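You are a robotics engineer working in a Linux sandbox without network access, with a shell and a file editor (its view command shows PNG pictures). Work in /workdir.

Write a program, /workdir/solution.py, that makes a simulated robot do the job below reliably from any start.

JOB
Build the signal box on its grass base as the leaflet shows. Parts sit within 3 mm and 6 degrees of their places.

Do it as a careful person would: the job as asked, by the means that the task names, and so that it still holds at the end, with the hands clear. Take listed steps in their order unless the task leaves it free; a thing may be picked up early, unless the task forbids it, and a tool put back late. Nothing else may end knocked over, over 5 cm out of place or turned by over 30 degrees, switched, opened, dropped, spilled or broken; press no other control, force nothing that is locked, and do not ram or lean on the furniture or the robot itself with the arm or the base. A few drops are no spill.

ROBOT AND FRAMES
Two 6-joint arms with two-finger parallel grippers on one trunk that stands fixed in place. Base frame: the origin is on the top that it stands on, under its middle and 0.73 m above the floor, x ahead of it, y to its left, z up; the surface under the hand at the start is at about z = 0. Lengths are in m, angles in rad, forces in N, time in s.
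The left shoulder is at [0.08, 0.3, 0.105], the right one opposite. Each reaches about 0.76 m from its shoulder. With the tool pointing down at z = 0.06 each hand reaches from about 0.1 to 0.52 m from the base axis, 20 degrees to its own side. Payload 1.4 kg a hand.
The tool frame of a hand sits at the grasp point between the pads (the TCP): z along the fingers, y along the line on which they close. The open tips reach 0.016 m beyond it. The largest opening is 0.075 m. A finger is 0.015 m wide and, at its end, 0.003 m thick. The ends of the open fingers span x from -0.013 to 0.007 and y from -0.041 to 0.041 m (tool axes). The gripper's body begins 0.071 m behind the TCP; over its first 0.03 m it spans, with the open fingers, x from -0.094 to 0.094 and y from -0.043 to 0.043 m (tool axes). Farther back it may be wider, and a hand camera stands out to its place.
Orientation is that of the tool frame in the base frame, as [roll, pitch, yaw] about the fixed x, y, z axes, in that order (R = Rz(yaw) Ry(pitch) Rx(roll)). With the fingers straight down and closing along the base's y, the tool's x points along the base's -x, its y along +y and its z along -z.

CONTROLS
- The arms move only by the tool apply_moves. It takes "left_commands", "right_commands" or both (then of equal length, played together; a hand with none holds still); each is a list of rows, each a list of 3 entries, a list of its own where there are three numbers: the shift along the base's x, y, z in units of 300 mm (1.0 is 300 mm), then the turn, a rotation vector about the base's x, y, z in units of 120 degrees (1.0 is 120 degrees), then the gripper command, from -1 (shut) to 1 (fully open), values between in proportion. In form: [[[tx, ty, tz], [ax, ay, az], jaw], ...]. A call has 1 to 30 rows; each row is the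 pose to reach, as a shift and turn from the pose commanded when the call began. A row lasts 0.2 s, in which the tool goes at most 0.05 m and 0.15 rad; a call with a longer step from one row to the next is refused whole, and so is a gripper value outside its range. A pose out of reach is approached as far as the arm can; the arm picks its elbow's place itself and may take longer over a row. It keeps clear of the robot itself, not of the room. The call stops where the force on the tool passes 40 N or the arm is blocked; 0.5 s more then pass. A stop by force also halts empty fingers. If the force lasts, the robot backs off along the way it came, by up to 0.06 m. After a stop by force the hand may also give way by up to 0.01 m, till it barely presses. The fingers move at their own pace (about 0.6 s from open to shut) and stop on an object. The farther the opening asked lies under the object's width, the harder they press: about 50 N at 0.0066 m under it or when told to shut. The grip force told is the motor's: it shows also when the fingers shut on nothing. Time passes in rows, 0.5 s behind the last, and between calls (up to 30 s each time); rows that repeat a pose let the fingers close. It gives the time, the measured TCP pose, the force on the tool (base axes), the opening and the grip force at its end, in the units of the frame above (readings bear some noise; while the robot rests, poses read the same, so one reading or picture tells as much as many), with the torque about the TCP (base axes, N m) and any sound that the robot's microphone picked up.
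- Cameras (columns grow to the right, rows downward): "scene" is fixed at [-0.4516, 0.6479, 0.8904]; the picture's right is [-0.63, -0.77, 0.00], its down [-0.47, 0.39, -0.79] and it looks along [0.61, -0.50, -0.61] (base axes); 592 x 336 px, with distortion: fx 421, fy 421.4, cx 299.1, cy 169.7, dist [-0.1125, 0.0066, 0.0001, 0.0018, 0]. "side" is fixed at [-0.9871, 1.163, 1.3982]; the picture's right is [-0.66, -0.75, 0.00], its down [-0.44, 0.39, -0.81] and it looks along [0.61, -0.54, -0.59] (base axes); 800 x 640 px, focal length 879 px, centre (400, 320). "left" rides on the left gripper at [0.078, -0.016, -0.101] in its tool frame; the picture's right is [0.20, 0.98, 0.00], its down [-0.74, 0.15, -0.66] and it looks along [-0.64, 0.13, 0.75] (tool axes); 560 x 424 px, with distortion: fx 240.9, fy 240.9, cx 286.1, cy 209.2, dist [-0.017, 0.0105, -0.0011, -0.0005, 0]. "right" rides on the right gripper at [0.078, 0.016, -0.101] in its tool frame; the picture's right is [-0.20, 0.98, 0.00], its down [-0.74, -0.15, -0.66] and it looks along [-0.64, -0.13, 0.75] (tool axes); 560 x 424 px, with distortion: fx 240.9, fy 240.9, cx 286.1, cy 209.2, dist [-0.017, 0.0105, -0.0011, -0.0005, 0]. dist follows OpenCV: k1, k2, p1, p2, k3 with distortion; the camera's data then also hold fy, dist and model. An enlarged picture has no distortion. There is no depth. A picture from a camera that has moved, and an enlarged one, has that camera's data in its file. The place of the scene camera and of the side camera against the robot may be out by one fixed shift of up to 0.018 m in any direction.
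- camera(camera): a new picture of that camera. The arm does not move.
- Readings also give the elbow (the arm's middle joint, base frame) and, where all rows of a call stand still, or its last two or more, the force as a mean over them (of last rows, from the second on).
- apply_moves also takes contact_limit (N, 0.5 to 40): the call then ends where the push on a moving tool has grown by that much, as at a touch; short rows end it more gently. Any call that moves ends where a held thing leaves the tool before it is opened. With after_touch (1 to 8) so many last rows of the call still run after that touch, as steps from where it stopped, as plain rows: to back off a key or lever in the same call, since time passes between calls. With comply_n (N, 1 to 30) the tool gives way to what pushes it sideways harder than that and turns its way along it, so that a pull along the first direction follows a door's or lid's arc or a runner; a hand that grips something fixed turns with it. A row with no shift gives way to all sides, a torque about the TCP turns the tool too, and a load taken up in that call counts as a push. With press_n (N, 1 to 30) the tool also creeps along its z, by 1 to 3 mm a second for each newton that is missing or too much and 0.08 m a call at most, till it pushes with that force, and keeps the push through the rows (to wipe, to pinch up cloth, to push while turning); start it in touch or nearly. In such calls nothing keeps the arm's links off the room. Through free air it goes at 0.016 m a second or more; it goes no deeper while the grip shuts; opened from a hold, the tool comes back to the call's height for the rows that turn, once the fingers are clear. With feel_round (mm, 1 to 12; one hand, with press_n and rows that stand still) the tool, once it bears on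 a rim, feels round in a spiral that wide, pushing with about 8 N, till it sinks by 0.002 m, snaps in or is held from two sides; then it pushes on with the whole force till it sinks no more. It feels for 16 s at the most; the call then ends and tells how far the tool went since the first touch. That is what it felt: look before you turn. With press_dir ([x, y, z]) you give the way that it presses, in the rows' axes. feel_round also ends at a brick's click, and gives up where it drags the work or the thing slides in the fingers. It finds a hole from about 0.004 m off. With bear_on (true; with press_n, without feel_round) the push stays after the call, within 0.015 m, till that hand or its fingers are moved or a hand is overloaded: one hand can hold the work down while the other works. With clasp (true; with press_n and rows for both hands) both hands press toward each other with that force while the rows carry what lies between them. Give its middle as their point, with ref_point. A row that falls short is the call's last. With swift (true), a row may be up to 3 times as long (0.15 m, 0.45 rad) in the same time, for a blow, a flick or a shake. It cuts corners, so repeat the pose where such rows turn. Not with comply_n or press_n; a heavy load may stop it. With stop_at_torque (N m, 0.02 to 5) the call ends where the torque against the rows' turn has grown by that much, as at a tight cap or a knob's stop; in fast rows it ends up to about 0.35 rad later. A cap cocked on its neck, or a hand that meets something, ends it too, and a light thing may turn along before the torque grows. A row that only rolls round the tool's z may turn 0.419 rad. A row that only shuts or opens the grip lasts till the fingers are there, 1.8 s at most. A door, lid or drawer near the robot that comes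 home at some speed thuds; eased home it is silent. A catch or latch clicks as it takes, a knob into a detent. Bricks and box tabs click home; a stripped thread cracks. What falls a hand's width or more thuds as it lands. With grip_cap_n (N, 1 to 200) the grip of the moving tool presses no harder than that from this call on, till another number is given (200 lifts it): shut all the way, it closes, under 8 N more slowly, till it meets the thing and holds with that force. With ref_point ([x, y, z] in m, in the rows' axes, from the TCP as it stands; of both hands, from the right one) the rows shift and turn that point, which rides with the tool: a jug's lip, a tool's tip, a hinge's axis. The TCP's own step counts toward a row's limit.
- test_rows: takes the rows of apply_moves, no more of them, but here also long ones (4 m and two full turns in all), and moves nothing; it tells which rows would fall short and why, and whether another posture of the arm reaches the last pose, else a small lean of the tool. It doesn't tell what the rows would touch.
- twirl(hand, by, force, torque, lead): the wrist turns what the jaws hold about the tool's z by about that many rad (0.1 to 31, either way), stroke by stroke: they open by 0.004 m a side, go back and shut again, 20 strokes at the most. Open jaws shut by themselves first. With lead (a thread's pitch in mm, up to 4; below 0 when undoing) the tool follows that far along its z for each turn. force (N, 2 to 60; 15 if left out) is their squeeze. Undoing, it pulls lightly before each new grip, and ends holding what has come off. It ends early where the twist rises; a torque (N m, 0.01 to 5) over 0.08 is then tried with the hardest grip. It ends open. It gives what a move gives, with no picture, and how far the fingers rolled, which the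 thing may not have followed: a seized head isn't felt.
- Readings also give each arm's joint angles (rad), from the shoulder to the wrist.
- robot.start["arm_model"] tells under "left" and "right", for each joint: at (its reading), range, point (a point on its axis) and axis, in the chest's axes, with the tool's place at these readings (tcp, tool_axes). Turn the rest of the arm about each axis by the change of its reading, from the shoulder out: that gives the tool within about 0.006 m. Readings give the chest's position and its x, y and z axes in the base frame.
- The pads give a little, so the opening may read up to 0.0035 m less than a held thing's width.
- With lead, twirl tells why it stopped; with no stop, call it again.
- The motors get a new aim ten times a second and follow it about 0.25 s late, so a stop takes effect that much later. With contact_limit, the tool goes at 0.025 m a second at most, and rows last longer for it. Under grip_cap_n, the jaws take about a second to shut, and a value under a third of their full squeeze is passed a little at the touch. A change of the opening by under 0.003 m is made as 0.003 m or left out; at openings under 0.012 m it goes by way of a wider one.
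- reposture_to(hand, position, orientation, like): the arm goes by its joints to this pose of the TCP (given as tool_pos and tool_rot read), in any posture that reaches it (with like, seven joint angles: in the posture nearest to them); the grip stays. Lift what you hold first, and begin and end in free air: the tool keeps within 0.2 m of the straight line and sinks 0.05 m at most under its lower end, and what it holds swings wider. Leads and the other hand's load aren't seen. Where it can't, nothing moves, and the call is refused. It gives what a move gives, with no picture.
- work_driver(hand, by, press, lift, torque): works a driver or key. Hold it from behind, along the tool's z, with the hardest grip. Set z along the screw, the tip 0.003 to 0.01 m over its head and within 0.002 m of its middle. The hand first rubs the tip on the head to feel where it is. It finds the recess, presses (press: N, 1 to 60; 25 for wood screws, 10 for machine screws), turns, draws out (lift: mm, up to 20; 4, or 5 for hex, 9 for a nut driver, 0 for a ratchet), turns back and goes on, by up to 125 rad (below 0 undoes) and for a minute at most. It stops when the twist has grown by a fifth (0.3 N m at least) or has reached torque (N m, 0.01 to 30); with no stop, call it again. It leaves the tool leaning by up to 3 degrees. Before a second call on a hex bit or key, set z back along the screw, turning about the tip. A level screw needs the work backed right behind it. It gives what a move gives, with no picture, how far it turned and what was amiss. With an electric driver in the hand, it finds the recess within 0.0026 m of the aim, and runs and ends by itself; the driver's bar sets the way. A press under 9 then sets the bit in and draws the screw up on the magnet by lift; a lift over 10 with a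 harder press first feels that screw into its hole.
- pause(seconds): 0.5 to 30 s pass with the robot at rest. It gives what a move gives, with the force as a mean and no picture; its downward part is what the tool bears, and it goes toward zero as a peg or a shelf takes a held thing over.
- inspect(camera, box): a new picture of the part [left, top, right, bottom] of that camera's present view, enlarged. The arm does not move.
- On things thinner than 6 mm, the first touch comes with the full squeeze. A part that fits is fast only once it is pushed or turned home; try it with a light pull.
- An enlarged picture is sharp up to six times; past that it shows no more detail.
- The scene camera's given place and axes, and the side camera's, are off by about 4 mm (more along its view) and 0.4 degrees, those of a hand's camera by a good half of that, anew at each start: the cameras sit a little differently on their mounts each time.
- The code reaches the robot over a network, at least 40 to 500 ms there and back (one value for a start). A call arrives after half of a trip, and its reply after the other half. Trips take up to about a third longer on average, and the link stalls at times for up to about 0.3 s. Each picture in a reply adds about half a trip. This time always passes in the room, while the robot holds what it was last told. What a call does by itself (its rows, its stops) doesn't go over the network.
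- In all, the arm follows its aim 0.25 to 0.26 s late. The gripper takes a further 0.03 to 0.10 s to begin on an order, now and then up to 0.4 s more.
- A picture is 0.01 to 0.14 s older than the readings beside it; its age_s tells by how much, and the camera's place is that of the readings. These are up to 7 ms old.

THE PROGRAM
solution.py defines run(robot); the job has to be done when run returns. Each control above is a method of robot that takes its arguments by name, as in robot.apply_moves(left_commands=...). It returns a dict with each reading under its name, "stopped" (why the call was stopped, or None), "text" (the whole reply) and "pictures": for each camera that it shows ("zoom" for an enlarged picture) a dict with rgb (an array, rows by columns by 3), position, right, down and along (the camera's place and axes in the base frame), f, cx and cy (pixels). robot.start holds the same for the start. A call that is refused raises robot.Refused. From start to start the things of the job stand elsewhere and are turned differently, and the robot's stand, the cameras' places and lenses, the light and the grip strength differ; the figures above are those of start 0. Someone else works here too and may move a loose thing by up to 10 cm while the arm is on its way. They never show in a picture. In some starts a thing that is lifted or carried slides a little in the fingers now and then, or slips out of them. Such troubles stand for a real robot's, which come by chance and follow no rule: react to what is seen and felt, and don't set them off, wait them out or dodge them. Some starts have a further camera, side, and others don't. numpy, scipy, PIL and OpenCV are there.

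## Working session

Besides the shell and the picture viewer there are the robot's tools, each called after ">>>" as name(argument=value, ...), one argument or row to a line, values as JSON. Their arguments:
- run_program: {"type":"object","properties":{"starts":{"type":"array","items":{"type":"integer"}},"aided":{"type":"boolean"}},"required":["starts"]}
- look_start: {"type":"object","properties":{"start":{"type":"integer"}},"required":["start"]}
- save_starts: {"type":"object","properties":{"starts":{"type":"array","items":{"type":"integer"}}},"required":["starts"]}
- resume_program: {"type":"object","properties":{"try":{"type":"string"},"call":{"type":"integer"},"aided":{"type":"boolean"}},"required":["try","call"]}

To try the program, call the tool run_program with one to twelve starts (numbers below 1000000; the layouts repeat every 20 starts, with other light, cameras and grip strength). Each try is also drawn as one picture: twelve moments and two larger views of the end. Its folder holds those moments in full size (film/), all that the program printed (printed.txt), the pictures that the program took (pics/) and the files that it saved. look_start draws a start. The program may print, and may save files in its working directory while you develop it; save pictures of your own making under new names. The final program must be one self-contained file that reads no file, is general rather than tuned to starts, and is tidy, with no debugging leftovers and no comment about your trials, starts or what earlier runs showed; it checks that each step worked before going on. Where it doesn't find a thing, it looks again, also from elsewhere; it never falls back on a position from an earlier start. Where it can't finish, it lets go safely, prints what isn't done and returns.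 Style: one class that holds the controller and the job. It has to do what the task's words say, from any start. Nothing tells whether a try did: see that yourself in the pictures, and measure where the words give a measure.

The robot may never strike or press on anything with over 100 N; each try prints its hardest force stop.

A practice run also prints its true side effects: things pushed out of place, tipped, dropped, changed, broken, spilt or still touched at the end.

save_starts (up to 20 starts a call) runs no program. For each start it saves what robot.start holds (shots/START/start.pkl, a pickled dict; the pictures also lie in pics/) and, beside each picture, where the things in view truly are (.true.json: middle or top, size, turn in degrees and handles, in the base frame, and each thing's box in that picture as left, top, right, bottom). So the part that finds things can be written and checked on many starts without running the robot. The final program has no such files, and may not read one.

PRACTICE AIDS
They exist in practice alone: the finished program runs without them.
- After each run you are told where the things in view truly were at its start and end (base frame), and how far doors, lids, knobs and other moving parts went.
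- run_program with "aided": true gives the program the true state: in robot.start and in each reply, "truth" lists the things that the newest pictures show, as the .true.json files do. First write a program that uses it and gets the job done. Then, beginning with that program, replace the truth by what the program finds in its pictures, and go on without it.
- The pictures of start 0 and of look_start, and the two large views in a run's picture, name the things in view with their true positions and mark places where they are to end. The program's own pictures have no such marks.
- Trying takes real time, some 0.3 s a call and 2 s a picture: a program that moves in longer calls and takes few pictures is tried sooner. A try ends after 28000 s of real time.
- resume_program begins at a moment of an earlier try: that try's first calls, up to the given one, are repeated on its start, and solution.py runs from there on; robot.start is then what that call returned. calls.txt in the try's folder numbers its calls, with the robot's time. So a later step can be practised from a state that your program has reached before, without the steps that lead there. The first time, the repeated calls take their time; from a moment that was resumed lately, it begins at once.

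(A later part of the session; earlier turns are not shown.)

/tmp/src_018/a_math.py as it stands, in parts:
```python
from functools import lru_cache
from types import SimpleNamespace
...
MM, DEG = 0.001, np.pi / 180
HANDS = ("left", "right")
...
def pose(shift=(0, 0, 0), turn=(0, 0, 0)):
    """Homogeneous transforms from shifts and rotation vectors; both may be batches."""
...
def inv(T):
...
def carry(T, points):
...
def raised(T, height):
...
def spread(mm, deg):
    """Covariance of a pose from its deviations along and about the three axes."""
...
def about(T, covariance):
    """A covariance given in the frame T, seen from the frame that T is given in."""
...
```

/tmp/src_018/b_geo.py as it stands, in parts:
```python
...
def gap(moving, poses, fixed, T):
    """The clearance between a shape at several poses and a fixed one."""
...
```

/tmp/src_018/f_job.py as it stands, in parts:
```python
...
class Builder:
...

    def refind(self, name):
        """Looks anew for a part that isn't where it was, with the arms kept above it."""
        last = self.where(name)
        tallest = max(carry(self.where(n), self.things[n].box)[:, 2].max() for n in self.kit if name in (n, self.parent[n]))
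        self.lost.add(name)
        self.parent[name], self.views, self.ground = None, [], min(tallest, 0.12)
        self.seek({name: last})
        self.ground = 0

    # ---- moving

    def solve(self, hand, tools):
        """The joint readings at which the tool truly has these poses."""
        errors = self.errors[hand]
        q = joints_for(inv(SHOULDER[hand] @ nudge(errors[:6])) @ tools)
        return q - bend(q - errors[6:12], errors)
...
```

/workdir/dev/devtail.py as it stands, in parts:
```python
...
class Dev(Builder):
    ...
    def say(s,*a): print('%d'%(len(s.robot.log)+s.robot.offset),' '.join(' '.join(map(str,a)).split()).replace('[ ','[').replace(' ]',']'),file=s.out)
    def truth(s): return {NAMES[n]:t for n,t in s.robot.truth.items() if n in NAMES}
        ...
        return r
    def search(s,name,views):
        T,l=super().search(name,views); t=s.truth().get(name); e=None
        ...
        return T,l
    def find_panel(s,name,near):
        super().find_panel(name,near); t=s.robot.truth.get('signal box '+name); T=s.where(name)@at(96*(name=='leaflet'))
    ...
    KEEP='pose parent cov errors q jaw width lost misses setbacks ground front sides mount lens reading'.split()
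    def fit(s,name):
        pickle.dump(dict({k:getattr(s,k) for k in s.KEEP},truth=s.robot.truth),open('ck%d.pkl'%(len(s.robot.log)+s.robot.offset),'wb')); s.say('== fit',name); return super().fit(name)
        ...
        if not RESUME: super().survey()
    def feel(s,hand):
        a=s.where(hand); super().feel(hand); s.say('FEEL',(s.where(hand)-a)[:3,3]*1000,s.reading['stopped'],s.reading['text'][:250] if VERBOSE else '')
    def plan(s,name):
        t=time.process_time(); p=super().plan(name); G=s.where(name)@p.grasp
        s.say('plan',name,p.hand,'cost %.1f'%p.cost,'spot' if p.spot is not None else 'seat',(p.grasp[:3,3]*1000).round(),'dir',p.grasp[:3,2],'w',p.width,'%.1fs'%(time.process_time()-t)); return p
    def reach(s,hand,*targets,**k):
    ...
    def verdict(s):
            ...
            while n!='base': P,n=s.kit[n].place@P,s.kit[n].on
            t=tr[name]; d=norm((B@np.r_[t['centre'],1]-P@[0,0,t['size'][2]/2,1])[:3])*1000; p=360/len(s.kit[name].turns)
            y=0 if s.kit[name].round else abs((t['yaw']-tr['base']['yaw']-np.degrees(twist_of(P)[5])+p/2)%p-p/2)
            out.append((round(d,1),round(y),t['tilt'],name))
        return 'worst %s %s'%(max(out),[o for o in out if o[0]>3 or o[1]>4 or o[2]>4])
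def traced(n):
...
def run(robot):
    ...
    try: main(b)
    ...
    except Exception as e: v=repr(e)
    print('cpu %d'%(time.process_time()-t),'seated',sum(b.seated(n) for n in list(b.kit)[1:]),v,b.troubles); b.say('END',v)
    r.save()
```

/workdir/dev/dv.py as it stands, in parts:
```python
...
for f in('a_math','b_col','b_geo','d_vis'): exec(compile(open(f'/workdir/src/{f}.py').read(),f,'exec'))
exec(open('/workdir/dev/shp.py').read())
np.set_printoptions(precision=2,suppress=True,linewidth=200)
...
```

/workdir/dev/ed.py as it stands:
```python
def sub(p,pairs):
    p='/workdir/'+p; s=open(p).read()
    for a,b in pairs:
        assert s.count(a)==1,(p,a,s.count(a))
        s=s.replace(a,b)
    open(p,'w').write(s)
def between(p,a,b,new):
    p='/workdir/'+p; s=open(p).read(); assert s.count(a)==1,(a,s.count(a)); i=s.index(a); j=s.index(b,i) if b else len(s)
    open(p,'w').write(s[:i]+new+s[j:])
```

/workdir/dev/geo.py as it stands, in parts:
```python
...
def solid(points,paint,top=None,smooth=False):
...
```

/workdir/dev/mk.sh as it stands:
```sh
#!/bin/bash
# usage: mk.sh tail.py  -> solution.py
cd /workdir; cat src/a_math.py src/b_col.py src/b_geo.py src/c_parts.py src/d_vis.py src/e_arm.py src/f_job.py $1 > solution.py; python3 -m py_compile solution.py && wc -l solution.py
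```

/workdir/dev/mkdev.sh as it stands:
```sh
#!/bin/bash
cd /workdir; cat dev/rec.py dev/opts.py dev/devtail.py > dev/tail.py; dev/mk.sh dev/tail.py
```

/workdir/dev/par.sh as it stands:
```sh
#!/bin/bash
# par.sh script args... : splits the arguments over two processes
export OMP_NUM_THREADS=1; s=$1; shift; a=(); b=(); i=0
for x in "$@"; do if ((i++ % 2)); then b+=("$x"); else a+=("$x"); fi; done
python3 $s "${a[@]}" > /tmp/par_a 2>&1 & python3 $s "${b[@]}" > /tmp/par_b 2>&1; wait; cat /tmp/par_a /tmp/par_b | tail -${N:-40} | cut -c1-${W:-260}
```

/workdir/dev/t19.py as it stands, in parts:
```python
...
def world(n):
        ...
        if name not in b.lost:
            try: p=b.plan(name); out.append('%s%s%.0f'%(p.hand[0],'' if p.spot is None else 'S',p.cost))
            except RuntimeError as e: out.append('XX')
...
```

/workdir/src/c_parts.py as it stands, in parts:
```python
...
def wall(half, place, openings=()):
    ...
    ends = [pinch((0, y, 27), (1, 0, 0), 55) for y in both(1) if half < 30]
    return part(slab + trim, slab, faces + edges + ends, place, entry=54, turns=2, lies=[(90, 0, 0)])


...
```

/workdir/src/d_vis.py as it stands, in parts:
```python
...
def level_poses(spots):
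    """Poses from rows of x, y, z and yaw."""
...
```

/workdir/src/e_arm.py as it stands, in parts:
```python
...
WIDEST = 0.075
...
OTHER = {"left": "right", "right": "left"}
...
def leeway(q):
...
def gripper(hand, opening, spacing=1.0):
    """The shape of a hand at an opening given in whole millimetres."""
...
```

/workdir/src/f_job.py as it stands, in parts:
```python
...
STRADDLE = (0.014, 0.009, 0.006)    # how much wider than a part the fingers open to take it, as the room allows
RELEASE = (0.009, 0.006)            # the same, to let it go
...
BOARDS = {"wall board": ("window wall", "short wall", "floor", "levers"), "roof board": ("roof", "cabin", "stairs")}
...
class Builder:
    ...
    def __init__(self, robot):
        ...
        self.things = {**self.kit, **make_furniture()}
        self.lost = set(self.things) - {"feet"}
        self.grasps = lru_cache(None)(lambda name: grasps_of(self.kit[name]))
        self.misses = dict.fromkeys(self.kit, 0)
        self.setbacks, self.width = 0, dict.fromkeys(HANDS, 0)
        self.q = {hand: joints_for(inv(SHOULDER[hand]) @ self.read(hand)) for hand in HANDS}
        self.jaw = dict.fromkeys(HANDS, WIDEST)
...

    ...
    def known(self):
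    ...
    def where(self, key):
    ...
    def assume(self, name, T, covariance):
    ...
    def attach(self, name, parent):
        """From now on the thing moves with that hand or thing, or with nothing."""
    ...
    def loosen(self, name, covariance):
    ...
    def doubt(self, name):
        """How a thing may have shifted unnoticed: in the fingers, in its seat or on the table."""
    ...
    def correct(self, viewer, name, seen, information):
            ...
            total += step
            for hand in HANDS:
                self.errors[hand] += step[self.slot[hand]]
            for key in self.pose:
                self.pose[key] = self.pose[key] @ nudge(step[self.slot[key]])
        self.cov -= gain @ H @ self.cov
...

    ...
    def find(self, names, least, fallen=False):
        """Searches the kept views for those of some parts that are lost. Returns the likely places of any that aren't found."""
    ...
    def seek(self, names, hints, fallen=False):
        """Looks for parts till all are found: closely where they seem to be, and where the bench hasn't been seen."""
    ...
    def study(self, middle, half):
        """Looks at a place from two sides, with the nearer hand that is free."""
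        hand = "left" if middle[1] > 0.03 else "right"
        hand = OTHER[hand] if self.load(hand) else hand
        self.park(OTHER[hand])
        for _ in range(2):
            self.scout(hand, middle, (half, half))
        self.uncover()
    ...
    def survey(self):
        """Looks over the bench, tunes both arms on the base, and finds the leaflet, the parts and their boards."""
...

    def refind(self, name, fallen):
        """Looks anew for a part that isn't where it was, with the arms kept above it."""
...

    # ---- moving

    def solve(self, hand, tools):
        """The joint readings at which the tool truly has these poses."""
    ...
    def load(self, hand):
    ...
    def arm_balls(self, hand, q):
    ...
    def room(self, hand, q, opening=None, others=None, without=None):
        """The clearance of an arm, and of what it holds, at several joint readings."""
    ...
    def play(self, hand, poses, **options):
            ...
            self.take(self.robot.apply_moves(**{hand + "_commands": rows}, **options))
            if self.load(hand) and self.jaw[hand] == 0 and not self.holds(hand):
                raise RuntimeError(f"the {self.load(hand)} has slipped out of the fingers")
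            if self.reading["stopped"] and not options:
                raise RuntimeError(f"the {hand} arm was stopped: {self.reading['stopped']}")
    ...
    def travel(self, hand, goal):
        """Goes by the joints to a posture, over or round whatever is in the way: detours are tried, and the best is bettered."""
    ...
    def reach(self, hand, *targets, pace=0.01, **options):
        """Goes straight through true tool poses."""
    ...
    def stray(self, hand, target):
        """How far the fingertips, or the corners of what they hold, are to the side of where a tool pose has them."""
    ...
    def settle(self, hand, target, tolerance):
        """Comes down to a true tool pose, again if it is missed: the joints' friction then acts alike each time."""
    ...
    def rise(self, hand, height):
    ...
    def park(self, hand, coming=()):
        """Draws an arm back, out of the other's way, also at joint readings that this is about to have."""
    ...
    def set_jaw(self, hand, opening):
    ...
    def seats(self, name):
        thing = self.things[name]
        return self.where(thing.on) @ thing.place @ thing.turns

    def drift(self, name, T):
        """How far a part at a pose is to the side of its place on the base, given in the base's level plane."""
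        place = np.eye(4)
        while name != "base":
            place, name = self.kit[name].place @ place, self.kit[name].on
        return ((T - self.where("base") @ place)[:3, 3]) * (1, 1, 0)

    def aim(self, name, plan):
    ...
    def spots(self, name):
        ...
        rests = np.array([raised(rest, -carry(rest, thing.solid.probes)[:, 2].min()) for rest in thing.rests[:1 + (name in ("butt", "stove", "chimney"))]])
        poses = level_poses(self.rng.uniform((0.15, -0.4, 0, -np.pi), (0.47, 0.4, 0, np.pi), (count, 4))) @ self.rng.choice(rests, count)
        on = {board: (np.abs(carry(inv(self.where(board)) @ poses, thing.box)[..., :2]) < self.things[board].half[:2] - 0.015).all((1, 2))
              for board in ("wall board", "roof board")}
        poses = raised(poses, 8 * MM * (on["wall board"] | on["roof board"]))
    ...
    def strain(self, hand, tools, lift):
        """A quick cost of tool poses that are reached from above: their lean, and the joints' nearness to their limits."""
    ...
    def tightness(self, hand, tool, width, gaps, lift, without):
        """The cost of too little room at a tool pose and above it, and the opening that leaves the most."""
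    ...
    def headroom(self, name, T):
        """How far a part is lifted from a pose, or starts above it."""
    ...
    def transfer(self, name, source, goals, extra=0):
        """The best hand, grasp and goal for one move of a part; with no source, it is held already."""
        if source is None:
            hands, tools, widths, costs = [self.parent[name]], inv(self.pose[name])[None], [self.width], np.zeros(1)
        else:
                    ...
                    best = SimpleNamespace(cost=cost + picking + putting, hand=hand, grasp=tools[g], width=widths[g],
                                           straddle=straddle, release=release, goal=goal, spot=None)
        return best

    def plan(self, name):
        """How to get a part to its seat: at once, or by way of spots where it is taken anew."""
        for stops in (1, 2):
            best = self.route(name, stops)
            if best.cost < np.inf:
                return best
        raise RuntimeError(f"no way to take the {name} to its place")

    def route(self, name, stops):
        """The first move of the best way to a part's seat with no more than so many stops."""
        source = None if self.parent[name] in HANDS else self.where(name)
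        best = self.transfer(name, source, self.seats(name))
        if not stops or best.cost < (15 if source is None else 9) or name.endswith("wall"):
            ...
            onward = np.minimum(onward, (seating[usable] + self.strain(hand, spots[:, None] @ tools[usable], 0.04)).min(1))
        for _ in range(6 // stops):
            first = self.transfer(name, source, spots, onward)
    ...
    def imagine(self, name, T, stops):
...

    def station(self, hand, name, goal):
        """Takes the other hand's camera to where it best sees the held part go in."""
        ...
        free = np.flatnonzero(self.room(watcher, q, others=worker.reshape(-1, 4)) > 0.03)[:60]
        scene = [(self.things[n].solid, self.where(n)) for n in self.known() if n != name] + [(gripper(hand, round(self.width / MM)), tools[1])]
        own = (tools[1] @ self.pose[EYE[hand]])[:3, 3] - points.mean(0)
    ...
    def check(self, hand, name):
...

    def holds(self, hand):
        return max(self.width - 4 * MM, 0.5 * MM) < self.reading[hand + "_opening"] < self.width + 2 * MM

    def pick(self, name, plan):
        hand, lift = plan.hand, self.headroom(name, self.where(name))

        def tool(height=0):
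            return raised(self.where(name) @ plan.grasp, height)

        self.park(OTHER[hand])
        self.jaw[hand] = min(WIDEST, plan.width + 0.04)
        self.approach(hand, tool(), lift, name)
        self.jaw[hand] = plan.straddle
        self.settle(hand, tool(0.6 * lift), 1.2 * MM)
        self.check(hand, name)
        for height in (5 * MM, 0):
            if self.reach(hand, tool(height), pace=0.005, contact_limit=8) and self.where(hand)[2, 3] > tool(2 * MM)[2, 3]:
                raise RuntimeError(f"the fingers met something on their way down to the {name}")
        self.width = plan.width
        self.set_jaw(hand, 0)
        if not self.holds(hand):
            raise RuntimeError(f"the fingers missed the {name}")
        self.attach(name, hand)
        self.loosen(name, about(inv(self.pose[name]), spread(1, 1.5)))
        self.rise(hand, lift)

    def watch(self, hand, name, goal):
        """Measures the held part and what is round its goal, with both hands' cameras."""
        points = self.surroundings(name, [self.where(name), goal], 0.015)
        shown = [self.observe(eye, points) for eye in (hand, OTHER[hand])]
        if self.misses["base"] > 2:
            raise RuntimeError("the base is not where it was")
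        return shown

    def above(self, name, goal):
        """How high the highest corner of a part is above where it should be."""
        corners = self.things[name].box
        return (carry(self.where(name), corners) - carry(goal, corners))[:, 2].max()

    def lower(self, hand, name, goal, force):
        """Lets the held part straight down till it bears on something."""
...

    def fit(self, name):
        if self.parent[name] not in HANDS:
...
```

```bash
cd /workdir/dev && cat > /tmp/e.py <<'EOF'
import sys; sys.path.insert(0,'/workdir/dev')
from ed import *
sub('src/c_parts.py',[('place, entry=54, turns=2, lies=[(90, 0, 0)])','place, entry=54, turns=2, reversible=not openings, lies=[(90, 0, 0)])')])
F='src/f_job.py'
sub(F,[
('''            if self.load(hand) and self.jaw[hand] == 0 and not self.holds(hand):
                raise RuntimeError(f"the {self.load(hand)} has slipped out of the fingers")
''','''            for holder in filter(self.load, HANDS):
                if self.jaw[holder] == 0 and not self.holds(holder):
                    raise RuntimeError(f"the {self.load(holder)} has slipped out of the fingers")
'''),
('thing.place @ thing.turns','thing.place @ thing.twins'),
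('''        place = np.eye(4)
        while name != "base":
            place, name = self.kit[name].place @ place, self.kit[name].on
        return ((T - self.where("base") @ place)[:3, 3]) * (1, 1, 0)
''','''        place, middle = np.eye(4), np.r_[self.kit[name].middle, 1]
        while name != "base":
            place, name = self.kit[name].place @ place, self.kit[name].on
        return ((T - self.where("base") @ place) @ middle)[:3] * (1, 1, 0)
'''),
('its place on the base, given in the base\'s level plane."""','its place on the base."""'),
('[self.width], np.zeros(1)','[self.width[self.parent[name]]], np.zeros(1)'),
('round(self.width / MM)), tools[1])]','round(self.width[hand] / MM)), tools[1])]'),
('straddle=straddle, release=release, goal=goal, spot=None)','straddle=straddle, release=release, goal=goal, spot=None, meeting=None)'),
('''        hand = "left" if middle[1] > 0.03 else "right"
        hand = OTHER[hand] if self.load(hand) else hand
''','''        hand = "left" if middle[1] > 0.03 + 0.2 * (bool(self.load("left")) - bool(self.load("right"))) else "right"
'''),
('with the nearer hand that is free."""','with the nearer hand, or rather with one that is free."""'),
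])
between(F,'    def refind(self, name, fallen):','    # ---- moving','''    def refind(self, name):
        """Looks anew for a part that isn't where it was, with the arms kept above it."""
        last, fallen = self.where(name), name != "base"
        tallest = max(carry(self.where(n), self.things[n].box)[:, 2].max() for n in self.kit if name in (n, self.parent[n]))
        self.attach(name, None)
        self.lost.add(name)
        self.views, self.ground = [], min(tallest, 0.11)
        for _ in range(2):
            self.study(last[:3, 3], 0.11)
        self.seek([name], self.find([name], 0.6, fallen), fallen)
        self.ground = 0
        if fallen and self.seated(name):
            self.attach(name, "base")

''')
between(F,'    def plan(self, name):','    def route(','''    def plan(self, name):
        """The next move on the best way to a part's seat: straight there, to a spot where it is taken anew, or to the other hand."""
        best = self.route(name, 1)
        if best.cost > 30:
            best = min(best, self.passing(name), key=lambda option: option.cost)
        if best.cost == np.inf:
            best = self.route(name, 2)
        if best.cost == np.inf:
            raise RuntimeError(f"no way to take the {name} to its place")
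        return best

''')
sub(F,[('''    def station(self, hand, name, goal):''','''    def choices(self, name, hand, poses, gaps, without):
        """A mixed choice of the grasps in which a hand can have a part at one of some poses."""
        (tools, widths, costs), lift, found = self.grasps(name), self.headroom(name, poses[0]), []
        strains = self.strain(hand, poses @ tools[:, None], lift)
        costs = costs + strains.min(1)
        for g in np.argsort(costs + self.rng.exponential(8, len(costs)))[:min(80, np.isfinite(costs).sum())]:
            tight, opening = self.tightness(hand, poses[strains[g].argmin()] @ tools[g], widths[g], gaps, lift, without)
            found.append(SimpleNamespace(cost=costs[g] + tight, hand=hand, grasp=tools[g], width=widths[g], straddle=opening, meeting=None))
        return found

    def passing(self, name):
        """The next move of the best way to a part's seat on which one hand passes it to the other."""
        holder, pairs = self.parent[name], []
        for giver in [holder] if holder in HANDS else HANDS:
            firsts = ([SimpleNamespace(cost=0, hand=giver, grasp=inv(self.pose[name]), width=self.width[giver])] if holder in HANDS
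                      else self.choices(name, giver, self.where(name)[None], STRADDLE, None))
            seconds = self.choices(name, OTHER[giver], self.seats(name), RELEASE, name)
            pairs += [(first, second) for first in firsts for second in seconds if first.cost + second.cost < np.inf]
        for first, second in sorted(pairs, key=lambda pair: pair[0].cost + pair[1].cost):
            shapes = [gripper(grip.hand, round((grip.width + STRADDLE[0]) / MM), 4 * MM) for grip in (first, second)]
            if (gap(shapes[0], first.grasp @ WITHDRAWAL, shapes[1], second.grasp).min() > (3 if holder in HANDS else 6) * MM
                    < gap(shapes[1], second.grasp @ WITHDRAWAL, shapes[0], first.grasp).min()):
                second.meeting = self.meeting(first, second)
                if second.meeting is not None:
                    plan = second if holder in HANDS else first
                    plan.cost = first.cost + second.cost + 15
                    return plan
        return SimpleNamespace(cost=np.inf)

    def meeting(self, *grips):
        """A pose in free air at which both hands can hold a part in their grasps, if there is one."""
        poses = pose(self.rng.uniform((0.22, -0.2, 0.15), (0.45, 0.2, 0.3), (3000, 3)), Rotation.random(3000, self.rng).as_rotvec())
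        q = {grip.hand: self.solve(grip.hand, poses[:, None] @ grip.grasp @ WITHDRAWAL[[0, -1]]) for grip in grips}
        ease = np.minimum(*(leeway(q[hand]).min(1) for hand in HANDS))
        for i in np.argsort(-ease)[:min(12, (ease > 0.1).sum())]:
            if all(self.room(hand, q[hand][i], others=self.arm_balls(OTHER[hand], q[OTHER[hand]][i, 0])[:14]).min() > 0.01 for hand in HANDS):
                return poses[i]
        return None

    def station(self, hand, name, goal):'''),
('''BENCH = ''','''WITHDRAWAL = pose(np.outer((0, 15, 35, 80), (0, 0, -MM)))    # a hand's way to and from a part that the other holds
BENCH = ''')])
between(F,'    def holds(self, hand):','    def watch(','''    def holds(self, hand):
        return max(self.width[hand] - 4 * MM, 0.5 * MM) < self.reading[hand + "_opening"] < self.width[hand] + 2 * MM

    def grip(self, name, plan):
        """Shuts the fingers on a part, if they have come to where they can take it."""
        self.width[plan.hand] = plan.width
        if self.stray(plan.hand, self.where(name) @ plan.grasp) > 5 * MM:
            raise RuntimeError(f"the fingers can't get to the {name}")
        self.set_jaw(plan.hand, 0)
        if not self.holds(plan.hand):
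            raise RuntimeError(f"the fingers missed the {name}")
        self.attach(name, plan.hand)
        self.loosen(name, about(inv(self.pose[name]), spread(1, 1.5)))

    def pick(self, name, plan):
        hand, lift = plan.hand, self.headroom(name, self.where(name))
        flat = np.ptp(carry(self.where(name), self.things[name].box)[:, 2]) < 9 * MM

        def tool(height=0):
            return raised(self.where(name) @ plan.grasp, height)

        self.park(OTHER[hand], [self.solve(hand, tool())])
        self.jaw[hand] = min(WIDEST, plan.width + 0.04)
        self.approach(hand, tool(), lift, name)
        self.jaw[hand] = plan.straddle
        self.settle(hand, tool(0.6 * lift), 1.2 * MM)
        self.check(hand, name)
        for height in (5 * MM, -3 * MM * flat):
            if self.reach(hand, tool(height), pace=0.005, contact_limit=8) and self.where(hand)[2, 3] > tool(2 * MM)[2, 3]:
                raise RuntimeError(f"the fingers met something on their way down to the {name}")
        self.grip(name, plan)
        self.rise(hand, lift)

    def hand_over(self, name, plan):
        taker, giver = plan.hand, OTHER[plan.hand]
        offering = self.solve(giver, plan.meeting @ inv(self.pose[name]))
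        self.park(taker, [offering])
        self.travel(giver, offering)
        self.jaw[taker] = min(WIDEST, plan.width + STRADDLE[0])
        self.travel(taker, self.solve(taker, self.where(name) @ plan.grasp @ WITHDRAWAL[-1]))
        self.loosen(name, 0.04 * self.doubt(name))
        for way in WITHDRAWAL[[2, 1, 0]]:
            self.watch(giver, name, self.where(name))
            if self.reach(taker, self.where(name) @ plan.grasp @ way, pace=0.005, contact_limit=10):
                raise RuntimeError(f"the fingers met something on their way to the {name}")
        self.grip(name, plan)
        self.set_jaw(giver, self.width[giver] + STRADDLE[0])
        self.reach(giver, self.where(giver) @ WITHDRAWAL[-1], pace=0.007)

''')
sub(F,[('''        self.park(OTHER[hand])
        self.loosen(name, 0.04 * self.doubt(name))
        self.approach(''','''        self.park(OTHER[hand], [self.solve(hand, goal() @ inv(self.pose[name]))])
        self.loosen(name, 0.04 * self.doubt(name))
        self.approach('''),
('''        if self.misses["base"] > 2:
            raise RuntimeError("the base is not where it was")''','''        if self.misses["base"] > 2:
            raise RuntimeError("the base is not where it was")''')])
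between(F,'    def fit(self, name):','','''    def advance(self, name):
        """Takes the next step toward seating a part: finding what is missing comes first."""
        astray = [n for n in self.kit if n in self.lost or self.setbacks and self.misses[n] and self.parent[n] is None]
        if self.lost & set(BOARDS):
            self.survey()
        elif astray:
            self.refind(astray[0])
        elif self.parent[name] not in HANDS:
            self.pick(name, self.plan(name))
        else:
            plan = self.plan(name)
            (self.put if plan.meeting is None else self.hand_over)(name, plan)

    def recover(self):
        """Gets the hands clear after a setback."""
        for hand in HANDS:
            name = self.load(hand)
            if name and not self.holds(hand):
                self.attach(name, None)
                self.misses[name] = 1
            if not self.load(hand) and self.jaw[hand] == 0:
                self.set_jaw(hand, self.reading[hand + "_opening"] + RELEASE[0])
            if self.where(hand)[2, 3] < 0.15:
                self.rise(hand, 0.06)

    def fit(self, name):
        """Seats a part, and recovers from each setback on the way."""
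        trouble, self.setbacks = None, 0
        for _ in range(40):
            try:
                if trouble:
                    self.recover()
                elif self.seated(name):
                    return
                else:
                    self.advance(name)
                trouble = None
            except (RuntimeError, self.robot.Refused) as setback:
                trouble = setback
                self.setbacks += 1
                if self.setbacks > 8:
                    raise
        raise RuntimeError(f"the {name} doesn't stay in its place")

    def let_go(self, hand):
        """Sets down what a hand still holds: on a free spot if there is a way, else gently where it is."""
        with suppress(RuntimeError, self.robot.Refused):
            spots = self.spots(name := self.load(hand))
            plan = self.transfer(name, None, spots)
            if plan.cost < np.inf:
                plan.spot = spots[plan.goal]
                self.put(name, plan)
        if name := self.load(hand):
            with suppress(RuntimeError, self.robot.Refused):
                self.reach(hand, raised(self.where(hand), -self.where(hand)[2, 3]), pace=0.005, contact_limit=5)
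            self.attach(name, None)
            self.set_jaw(hand, self.width[hand] + RELEASE[0])
            self.rise(hand, 0.06)

    def build(self):
        undone = list(self.kit)[1:]
        try:
            while undone:
                self.fit(undone[0])
                undone.pop(0)
        except (RuntimeError, self.robot.Refused) as trouble:
            print(f"Not done ({trouble}). Not in place: {', '.join(undone)}.")
        for hand in HANDS:
            with suppress(RuntimeError, self.robot.Refused):
                if self.load(hand):
                    self.let_go(hand)
                self.park(hand)
''')
sub('src/a_math.py',[('from functools import','from contextlib import suppress\nfrom functools import')])
sub(F,[('''        for hand in HANDS:
            self.park(hand)
        for hand in HANDS:
            side = np.sign''','''        self.lost = set(self.things) - {"feet"}
        for hand in HANDS:
            self.park(hand)
        for hand in HANDS:
            side = np.sign''')])
EOF
python3 /tmp/e.py && cat > opts.py <<'EOF'
CHEAT=False; VERBOSE=True; RESUME=None; TRACE=('seek','recover','refind','pick','put','hand_over','fit','survey','study','advance')
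def main(b): b.build()
EOF
sed -i 's/b.sides=b.where(.roof board.)\[1,3\]-.26,.75/b.sides=b.where("wall board")[1,3]+np.array(BENCH)/' t19.py && sed -i "s/'' if p.spot is None else 'S'/'H' if not hasattr(p,'spot') else '' if p.spot is None else 'S'/" t19.py && time ./par.sh t19.py 1 3 6 7 12 15 11 13
```

```text
 1    r1    r1    l3    l0    l0    l0    l2     ?    l2    r1   rS5    r4 4s
 6  rS14    r1    l2    l0    l1    l0    l1    l1    l2    r0    l2  rS11 28s
12    XX    r1    l2    l1    l0    l0    l1    l2    l2    r2    r2    r1 26s
11    l1   rS2    l2    l0    l2    l0    l1    l1    l3    r0    l5    r8 8s
 3    r0    r1    l4    l0    l0    l1    l0    r1    l3    r0    r3    r8 8s
 7    r0    r1    r2    l2    l1    l1    r2    r1    r2    r2    r3    r7 4s
15  lS10   rS2    l3    l0    l1    l0    l1    l1    l3    r3    r4    r5 8s
13    l1    r1    l2    l0    l0    l0    l0    l1    l2   rS2    l3    r6 7s
real	1m8.254s
user	1m35.753s
sys	0m1.502s
```

```bash
cd /workdir/dev && cat > t35.py <<'EOF'
from t19 import *
b=world(12); name='butt'; T=b.where(name); print(T, b.where('base')[:3,3])
for n in b.known():
    if n!=name: print(n, gap(b.kit[name].solid,T[None],b.things[n].solid,b.where(n)).round(3),end='; ')
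print()
for h in HANDS:
    c=b.choices(name,h,T[None],STRADDLE,None); c=sorted(c,key=lambda x:x.cost)
    print(h,len(c),[(round(x.cost,1),round(x.width*1000),(T@x.grasp)[:3,2].round(2)) for x in c[:6]])
    c=b.choices(name,h,b.seats(name),RELEASE,name); c=sorted(c,key=lambda x:x.cost)
    print(h,len(c),[(round(x.cost,1),round(x.width*1000),(x.grasp)[:3,2].round(2)) for x in c[:6]])
EOF
python3 t35.py 2>&1 | tail -20 | cut -c1-500; python3 - <<'EOF'
import json,glob
for f in glob.glob('/workdir/shots/12/pics/*.true.json'):
    j=json.load(open(f))
    for t in (j if isinstance(j,list) else j['things']):
        if 'butt' in t['name']: print(f[-22:],t)
EOF
```

```text
[[ 0.93  0.   -0.37  0.17]
 [-0.37  0.   -0.93 -0.46]
 [ 0.    1.    0.    0.01]
 [ 0.    0.    0.    1.  ]] [ 0.24 -0.04  0.  ]
base [0.24]; stairs [0.18]; short wall [0.61]; long wall [0.7]; door wall [0.66]; window wall [0.7]; floor [0.68]; stove [0.61]; levers [0.6]; cabin [0.19]; roof [0.1]; chimney [0.19]; wall board [0.58]; roof board [0.01]; leaflet [0.32]; feet [0.05]; 
left 0 []
left 80 [(np.float64(0.2), 19, array([ 0.,  0., -1.])), (np.float64(inf), 19, array([-0.,  0.,  1.])), (np.float64(inf), 19, array([0.  , 0.13, 0.99])), (np.float64(inf), 19, array([0.  , 0.13, 0.99])), (np.float64(inf), 19, array([ 0.,  0., -1.])), (np.float64(inf), 19, array([-0.22, -0.13,  0.97]))]
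right 80 [(np.float64(1.2), 19, array([-0.1 , -0.24, -0.97])), (np.float64(1.2), 19, array([-0.1 , -0.24, -0.97])), (np.float64(1.2), 19, array([-0.05, -0.12, -0.99])), (np.float64(1.3), 19, array([-0.05, -0.12, -0.99])), (np.float64(1.5), 19, array([-0.14, -0.35, -0.92])), (np.float64(1.5), 19, array([-0.14, -0.35, -0.92]))]
right 80 [(np.float64(0.5), 19, array([ 0.13, -0.03, -0.99])), (np.float64(0.7), 19, array([-0.11,  0.07, -0.99])), (np.float64(inf), 19, array([ 0.09,  0.09, -0.99])), (np.float64(inf), 19, array([0., 0., 1.])), (np.float64(inf), 19, array([-0.,  0.,  1.])), (np.float64(inf), 19, array([ 0.03, -0.13, -0.99]))]
ics/000_side.true.json {'name': 'water butt', 'centre': [0.168, -0.468, 0.01], 'size': [0.019, 0.019, 0.026], 'yaw': -22.0, 'tilt': 90, 'foot_top_z': [-0.004, 0.023], 'box': [645, 235, 666, 249]}
cs/000_scene.true.json {'name': 'water butt', 'centre': [0.168, -0.468, 0.01], 'size': [0.019, 0.019, 0.026], 'yaw': -22.0, 'tilt': 90, 'foot_top_z': [-0.004, 0.023], 'box': [360, 106, 369, 113]}
cs/000_right.true.json {'name': 'water butt', 'centre': [0.168, -0.468, 0.01], 'size': [0.019, 0.019, 0.026], 'yaw': -22.0, 'tilt': 90, 'foot_top_z': [-0.004, 0.023]}
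ics/000_left.true.json {'name': 'water butt', 'centre': [0.168, -0.468, 0.01], 'size': [0.019, 0.019, 0.026], 'yaw': -22.0, 'tilt': 90, 'foot_top_z': [-0.004, 0.023]}
```

```bash
cd /workdir/dev && cat > /tmp/e.py <<'EOF'
import sys; sys.path.insert(0,'/workdir/dev')
from ed import *
F='src/f_job.py'
between(F,'        for _ in range(6 // stops):','        return best\n\n    def imagine','''        lying = np.abs(spots[:, 2, 2]) < 0.5
        for attempt in range(6 // stops):
            first = self.transfer(name, source, spots, np.where(lying * (attempt % 2), np.inf, onward))
            if first.cost < best.cost:
                first.spot = spots[first.goal]
                first.cost += self.imagine(name, first.spot, stops - 1) - onward[first.goal] + 2
                onward[first.goal] = np.inf
                best = min(best, first, key=lambda option: option.cost)
''')
sub(F,[('''        costs = costs + strains.min(1)
        for g in''','''        goals = (strains + self.rng.exponential(5, strains.shape)).argmin(1)
        costs = costs + strains[np.arange(len(goals)), goals]
        for g in'''),('poses[strains[g].argmin()] @ tools[g]','poses[goals[g]] @ tools[g]'),
('''@ self.rng.choice(rests, count)
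''','''@ self.rng.choice(rests, count)
        poses = poses @ self.rng.choice(thing.twins, count)
''')])
EOF
python3 /tmp/e.py; cat > t36.py <<'EOF'
# offline: each part fallen at random places; follow plans to the seat
from t19 import *
def chain(b,name):
    out=[]
    for i in range(7):
        try: p=b.plan(name)
        except RuntimeError: return out+['XX']
        if b.parent[name] not in HANDS:
            out.append('%s%.0f'%(p.hand[0],p.cost)); b.q[p.hand]=b.solve(p.hand,raised(b.where(name)@p.grasp,.04)); b.parent[name]=p.hand; b.pose[name]=inv(p.grasp); b.width[p.hand]=p.width; b.reading[p.hand+'_opening']=p.width
        elif p.meeting is not None:
            out.append('H'); b.parent[name]=p.hand; b.pose[name]=inv(p.grasp); b.width[p.hand]=p.width; b.reading[p.hand+'_opening']=p.width
        elif p.spot is not None: out.append('S'); b.assume(name,p.spot,0)
        else: return out+['.']
    return out+['LOOP']
if __name__=='__main__':
  for arg in sys.argv[1:]:
    n,only=(arg.split(':')+[''])[:2]; n=int(n); b=world(n); rng=np.random.default_rng(n); res=[]; t0=time.time()
    for name in list(b.kit)[1:]:
        th=b.kit[name]
        if not only or any(name.startswith(o) for o in only.split(',')):
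          rests=list(th.rests[1:])+([th.half_turns[0]] if name in('floor','roof','cabin','stairs') else [])+([th.half_turns[0]@th.rests[1]] if name in('door wall','window wall') else [])
          for rest in rests:
            while True:
                T=level_poses(rng.uniform((.15,-.35,0,-3),(.45,.35,0,3)))@raised(rest,-carry(rest,th.solid.probes)[:,2].min())
                if any((np.abs(carry(inv(b.where(k))@T,th.box)[:,:2])<b.things[k].half[:2]-.01).all() for k in BOARDS): T=raised(T,.008)
                if all(gap(th.solid,raised(T,.012*(o in BOARDS))[None],b.things[o].solid,b.where(o))[0]>.01 for o in b.known() if o!=name) and all(gap(th.solid,raised(T,.001)[None],b.things[o].solid,b.where(o))[0]>0 for o in BOARDS): break
            b.assume(name,T,0); res.append(name[:4]+':'+''.join(chain(b,name)))
        b.assume(name,b.seats(name)[0],0)
    print(n,' '.join(res),'%.0fs'%(time.time()-t0),flush=True)
EOF
time ./par.sh t19.py 6 12 15 10; time W=600 ./par.sh t36.py 0 3
```

```text
 6  rS25    r1    l2    l0    l1    l0    l1    l1    l2    r0    l2  rS11 21s
15  lS14   rS2    l3    l0    l1    l0    l1    l1    l3    r3    r4    r5 20s
12   rS9    r1    l2    l1    l0    l0    l1    l2    l2    r2    r2    r1 12s
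10    r1   rS2    l2    l2    l0    l0    l1    r1    l2    r0   rS5    r7 9s
0 butt:r12Sr7. stai:XX stai:XX stai:r17H. stai:l20H. shor:r19H. long:XX door:r18H. door:r19H. wind:l19H. wind:r20H. floo:XX stov:l11. leve:XX cabi:XX cabi:XX cabi:l18H. roof:XX chim:l8. 45s
3 butt:XX stai:XX stai:XX stai:l7Sr1. stai:r17H. shor:l20H. long:XX door:r18H. door:r19H. wind:l18H. wind:r20H. floo:XX stov:r9. leve:XX cabi:XX cabi:XX cabi:l17H. roof:XX chim:l7. 29s
real	0m42.416s
user	1m3.484s
sys	0m1.289s

real	0m45.731s
user	1m14.452s
sys	0m0.737s
```

```bash
cd /workdir/dev && cat > /tmp/e.py <<'EOF'
import sys; sys.path.insert(0,'/workdir/dev')
from ed import *
D='dev/devtail.py'
between(D,'    def search(s,name,views):','    def find_panel','''    def search(s,name,views,fallen):
        l,T=super().search(name,views,fallen); t=s.truth().get(name); e=None
        if t and T is not None:
            p=360/len(s.kit[name].twins[:24] if s.kit[name].round else s.kit[name].twins[:2] if 'wall' in name else s.kit[name].twins)
            e=np.r_[(T[:3,3]+T[:3,2]*t['size'][2]/2-t['centre'])*1000,(np.degrees(np.arctan2(T[1,0],T[0,0]))-t['yaw']+p/2)%p-p/2,np.degrees(np.arccos(np.clip(T[2,2],-1,1)))-t['tilt']]
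        s.say('search',name,round(l,2),None if e is None else e.round())
        return l,T
    def study(s,middle,half):
        s.say('study',np.round(middle,2),half); super().study(middle,half)
''')
between(D,'    def fit(s,name):','    def feel','''    def advance(s,name):
        pickle.dump(dict({k:getattr(s,k) for k in s.KEEP},truth=s.robot.truth),open('ck%d.pkl'%(len(s.robot.log)+s.robot.offset),'wb')); return super().advance(name)
''')
sub(D,[("'spot' if p.spot is not None else 'seat'","'pass' if not hasattr(p,'spot') else 'spot' if p.spot is not None else 'seat'"),
("p=360/len(s.kit[name].turns)\n","p=360/(2 if 'wall' in name else len(s.kit[name].twins))\n"),
("out.append((round(d,1),round(y),t['tilt'],name))","out.append((round(float(d),1),round(y),min(t['tilt'],180-t['tilt']) if name in('butt','long wall','short wall') else t['tilt'],name))"),
("""return 'worst %s %s'%(max(out),[o for o in out if o[0]>3 or o[1]>4 or o[2]>4])""","""bad=[o for o in out if o[0]>3 or o[1]>4 or o[2]>4]
        return 'BAD %d %s'%(len(bad),bad[:2]) if bad else 'OK %s'%(max(out),)"""),
("print('cpu %d'%(time.process_time()-t),'seated',sum(b.seated(n) for n in list(b.kit)[1:]),v,b.troubles)","print('cpu %d'%(time.process_time()-t),v,b.troubles[:6])"),
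])
EOF
python3 /tmp/e.py; cat > opts.py <<'EOF'
CHEAT=False; VERBOSE=True; RESUME=None; TRACE=('seek','recover','refind','pick','put','hand_over','fit','survey','plan')
def main(b): b.build()
EOF
./mkdev.sh; python3 -m pyflakes ../solution.py 2>/dev/null | head
```

```text
1784 solution.py
```

>>> run_program(
  starts=[41,46,47,72],
  aided=true,
)

```text
start 41: the program ran to its end; ended at 775 s after 286 calls; force stops 0; side effects: none; picture: runs/020_start41/film.png
truly, at the start (base frame, m): signal box base middle [0.282, 0.075, 0.035], turned -5.0 degrees; brick staircase middle [0.354, -0.253, 0.047], turned -90.0 degrees; window wall middle [0.339, 0.437, 0.035], turned -90.0 degrees; long plain wall middle [0.392, 0.437, 0.035], turned -90.0 degrees; door wall middle [0.364, 0.343, 0.035], turned 0.0 degrees; short plain wall middle [0.364, 0.293, 0.035], turned 0.0 degrees; cabin floor middle [0.212, 0.427, 0.025], turned -87.0 degrees; lever frame middle [0.262, 0.307, 0.023], turned -96.0 degrees; iron stove middle [0.105, 0.356, 0.017], turned 1.0 degrees; glazed cabin middle [0.346, -0.106, 0.03], turned 141.0 degrees; slate roof middle [0.202, -0.089, 0.028], turned 90.0 degrees; brick chimney middle [0.45, -0.269, 0.019], turned 180.0 degrees; water butt middle [0.138, -0.195, 0.021], turned 64.0 degrees; signal box roof board middle [0.284, -0.165, 0.013], turned -90.0 degrees; signal box wall board middle [0.284, 0.385, 0.013], turned -90.0 degrees; green plug middle [0.214, 0.854, 0.007], turned -90.0 degrees
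truly, at the end (base frame, m): signal box base middle [0.282, 0.075, 0.035], turned -5.0 degrees; brick staircase middle [0.36, 0.059, 0.055], turned -5.0 degrees; window wall middle [0.279, 0.044, 0.043], turned 174.0 degrees; long plain wall middle [0.285, 0.106, 0.043], turned 175.0 degrees; door wall middle [0.227, 0.081, 0.043], turned -96.0 degrees; short plain wall middle [0.337, 0.069, 0.043], turned -96.0 degrees; cabin floor middle [0.282, 0.075, 0.082], turned -5.0 degrees; lever frame middle [0.262, 0.307, 0.023], turned -96.0 degrees; iron stove middle [0.105, 0.356, 0.017], turned 1.0 degrees; glazed cabin middle [0.346, -0.106, 0.03], turned 141.0 degrees; slate roof middle [0.202, -0.089, 0.028], turned 90.0 degrees; brick chimney middle [0.45, -0.269, 0.019], turned 180.0 degrees; water butt middle [0.198, 0.061, 0.029], turned -90.0 degrees; signal box wall board middle [0.284, 0.385, 0.013], turned -90.0 degrees; signal box roof board middle [0.284, -0.165, 0.013], turned -90.0 degrees; signal box leaflet middle [0.565, 0.139, 0.133], turned -92.0 degrees
Not done (no way to take the stove to its place). Not in place: stove, levers, cabin, roof, chimney.
cpu 296 BAD 5 [(353.3, 0, 0, 'stove'), (258.1, 89, 0, 'levers')] ['no way to take the stove to its place', 'no way to take the stove to its place', 'no way to take the stove to its place', 'no way to take the stove to its place', 'no way to take the stove to its place', 'no way to take the stove to its place']

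start 46: the program ran to its end; ended at 1082 s after 495 calls; force stops 0; side effects: none; picture: runs/020_start46/film.png
truly, at the start (base frame, m): signal box base middle [0.248, 0.103, 0.035], turned -72.0 degrees; brick staircase middle [0.403, -0.263, 0.047], turned -87.0 degrees; window wall middle [0.393, 0.44, 0.035], turned -92.0 degrees; long plain wall middle [0.446, 0.439, 0.035], turned -92.0 degrees; door wall middle [0.416, 0.346, 0.035], turned -2.0 degrees; short plain wall middle [0.414, 0.296, 0.035], turned -2.0 degrees; cabin floor middle [0.266, 0.434, 0.025], turned -89.0 degrees; lever frame middle [0.313, 0.313, 0.023], turned -98.0 degrees; iron stove middle [0.235, 0.313, 0.025], turned -92.0 degrees; glazed cabin middle [0.43, -0.095, 0.03], turned -88.0 degrees; slate roof middle [0.254, -0.144, 0.028], turned -83.0 degrees; brick chimney middle [0.355, -0.323, 0.007], turned -14.0 degrees; water butt middle [0.15, -0.226, 0.01], turned 149.0 degrees; signal box wall board middle [0.337, 0.39, 0.013], turned -92.0 degrees; signal box roof board middle [0.328, -0.179, 0.013], turned -87.0 degrees; signal box leaflet middle [0.615, 0.121, 0.133], turned -92.0 degrees
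truly, at the end (base frame, m): signal box base middle [0.248, 0.103, 0.035], turned -72.0 degrees; brick staircase middle [0.263, 0.025, 0.055], turned -72.0 degrees; window wall middle [0.218, 0.094, 0.043], turned 107.0 degrees; long plain wall middle [0.277, 0.113, 0.043], turned 108.0 degrees; door wall middle [0.231, 0.156, 0.043], turned 18.0 degrees; short plain wall middle [0.265, 0.051, 0.043], turned 18.0 degrees; cabin floor middle [0.248, 0.104, 0.082], turned -72.0 degrees; lever frame middle [0.229, 0.106, 0.093], turned -72.0 degrees; iron stove middle [0.272, 0.074, 0.095], turned -75.0 degrees; glazed cabin middle [0.248, 0.104, 0.096], turned -72.0 degrees; slate roof middle [0.248, 0.104, 0.133], turned -73.0 degrees; brick chimney middle [0.259, 0.07, 0.158], turned -162.0 degrees; water butt middle [0.201, 0.174, 0.029], turned -147.0 degrees; signal box wall board middle [0.337, 0.39, 0.013], turned -92.0 degrees; signal box roof board middle [0.328, -0.179, 0.013], turned -87.0 degrees; signal box leaflet middle [0.615, 0.121, 0.133], turned -92.0 degrees
cpu 208 OK (1.2, 0, 0, 'stairs') ['no way to take the butt to its place']

start 47: the program ran to its end; ended at 808 s after 321 calls; force stops 0; side effects: none; picture: runs/020_start47/film.png
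truly, at the start (base frame, m): signal box base middle [0.267, -0.133, 0.035], turned -111.0 degrees; brick staircase middle [0.404, -0.503, 0.047], turned -90.0 degrees; window wall middle [0.389, 0.187, 0.035], turned -90.0 degrees; long plain wall middle [0.442, 0.187, 0.035], turned -90.0 degrees; door wall middle [0.414, 0.093, 0.035], turned 0.0 degrees; short plain wall middle [0.414, 0.043, 0.035], turned 0.0 degrees; cabin floor middle [0.262, 0.177, 0.025], turned -87.0 degrees; lever frame middle [0.312, 0.057, 0.023], turned -96.0 degrees; iron stove middle [0.154, 0.136, 0.017], turned 90.0 degrees; glazed cabin middle [0.414, -0.424, 0.03], turned -5.0 degrees; slate roof middle [0.244, -0.468, 0.028], turned -107.0 degrees; brick chimney middle [0.393, -0.259, 0.007], turned -20.0 degrees; water butt middle [0.106, -0.468, 0.013], turned 88.0 degrees; signal box roof board middle [0.334, -0.415, 0.013], turned -90.0 degrees; signal box wall board middle [0.334, 0.135, 0.013], turned -90.0 degrees; signal box leaflet middle [0.621, -0.171, 0.133], turned -91.0 degrees
truly, at the end (base frame, m): signal box base middle [0.268, -0.133, 0.035], turned -111.0 degrees; brick staircase middle [0.231, -0.204, 0.055], turned -111.0 degrees; window wall middle [0.389, 0.187, 0.035], turned -90.0 degrees; long plain wall middle [0.296, -0.144, 0.043], turned -111.0 degrees; door wall middle [0.384, 0.059, 0.035], turned 20.0 degrees; short plain wall middle [0.248, -0.184, 0.043], turned -21.0 degrees; cabin floor middle [0.262, 0.177, 0.025], turned -87.0 degrees; lever frame middle [0.312, 0.057, 0.023], turned -96.0 degrees; iron stove middle [0.154, 0.136, 0.017], turned 90.0 degrees; glazed cabin middle [0.414, -0.424, 0.03], turned -5.0 degrees; slate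 roof middle [0.244, -0.468, 0.028], turned -107.0 degrees; brick chimney middle [0.393, -0.259, 0.007], turned -20.0 degrees; water butt middle [0.276, -0.049, 0.029], turned -147.0 degrees; signal box roof board middle [0.334, -0.415, 0.013], turned -90.0 degrees; signal box wall board middle [0.334, 0.135, 0.013], turned -90.0 degrees; yellow plug middle [0.348, 0.598, 0.007], turned -90.0 degrees
Not done (no way to take the door wall to its place). Not in place: door wall, window wall, floor, stove, levers, cabin, roof, chimney.
cpu 166 BAD 8 [(170.2, 41, 0, 'door wall'), (343.5, 21, 0, 'window wall')] ["the door wall doesn't go in", 'no way to take the door wall to its place', 'no way to take the door wall to its place', 'no way to take the door wall to its place', 'no way to take the door wall to its place', 'no way to take the door wall to its place']

start 72: the program ran to its end; ended at 1999 s after 761 calls; force stops 0; side effects: none; picture: runs/020_start72/film.png
truly, at the start (base frame, m): signal box base middle [0.24, -0.044, 0.035], turned -134.0 degrees; brick staircase middle [0.404, -0.403, 0.047], turned -90.0 degrees; window wall middle [0.39, 0.284, 0.035], turned -95.0 degrees; long plain wall middle [0.442, 0.279, 0.035], turned -95.0 degrees; door wall middle [0.406, 0.188, 0.035], turned -5.0 degrees; short plain wall middle [0.401, 0.138, 0.035], turned -5.0 degrees; cabin floor middle [0.262, 0.286, 0.025], turned -92.0 degrees; lever frame middle [0.301, 0.161, 0.023], turned -101.0 degrees; iron stove middle [0.223, 0.167, 0.025], turned -95.0 degrees; glazed cabin middle [0.406, -0.242, 0.03], turned -5.0 degrees; slate roof middle [0.262, -0.275, 0.028], turned -86.0 degrees; brick chimney middle [0.395, -0.369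, 0.027], turned 83.0 degrees; water butt middle [0.168, -0.468, 0.01], turned -22.0 degrees; signal box wall board middle [0.33, 0.237, 0.013], turned -95.0 degrees; signal box roof board middle [0.334, -0.315, 0.013], turned -90.0 degrees; signal box leaflet middle [0.624, -0.02, 0.133], turned -93.0 degrees
truly, at the end (base frame, m): signal box base middle [0.171, -0.012, 0.035], turned -135.0 degrees; brick staircase middle [0.11, -0.061, 0.055], turned -135.0 degrees; window wall middle [0.15, 0.01, 0.043], turned 45.0 degrees; long plain wall middle [0.193, -0.034, 0.043], turned -135.0 degrees; door wall middle [0.211, 0.027, 0.043], turned -46.0 degrees; short plain wall middle [0.132, -0.051, 0.043], turned -45.0 degrees; cabin floor middle [0.171, -0.012, 0.082], turned -135.0 degrees; lever frame middle [0.164, 0.006, 0.093], turned 45.0 degrees; iron stove middle [0.154, -0.047, 0.095], turned -59.0 degrees; glazed cabin middle [0.17, -0.012, 0.096], turned -135.0 degrees; slate roof middle [0.17, -0.012, 0.133], turned -135.0 degrees; brick chimney middle [0.144, -0.038, 0.158], turned 45.0 degrees; water butt middle [0.214, 0.061, 0.029], turned 90.0 degrees; signal box roof board middle [0.334, -0.315, 0.013], turned -90.0 degrees; signal box wall board middle [0.33, 0.237, 0.013], turned -95.0 degrees; green plug middle [0.264, 0.704, 0.007], turned -90.0 degrees
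cpu 335 OK (2.0, 0, 0, 'stairs') ['no way to take the butt to its place', 'no way to take the butt to its place', "the butt doesn't go in", 'the base is not where it was', 'the window wall is not where it was']
```

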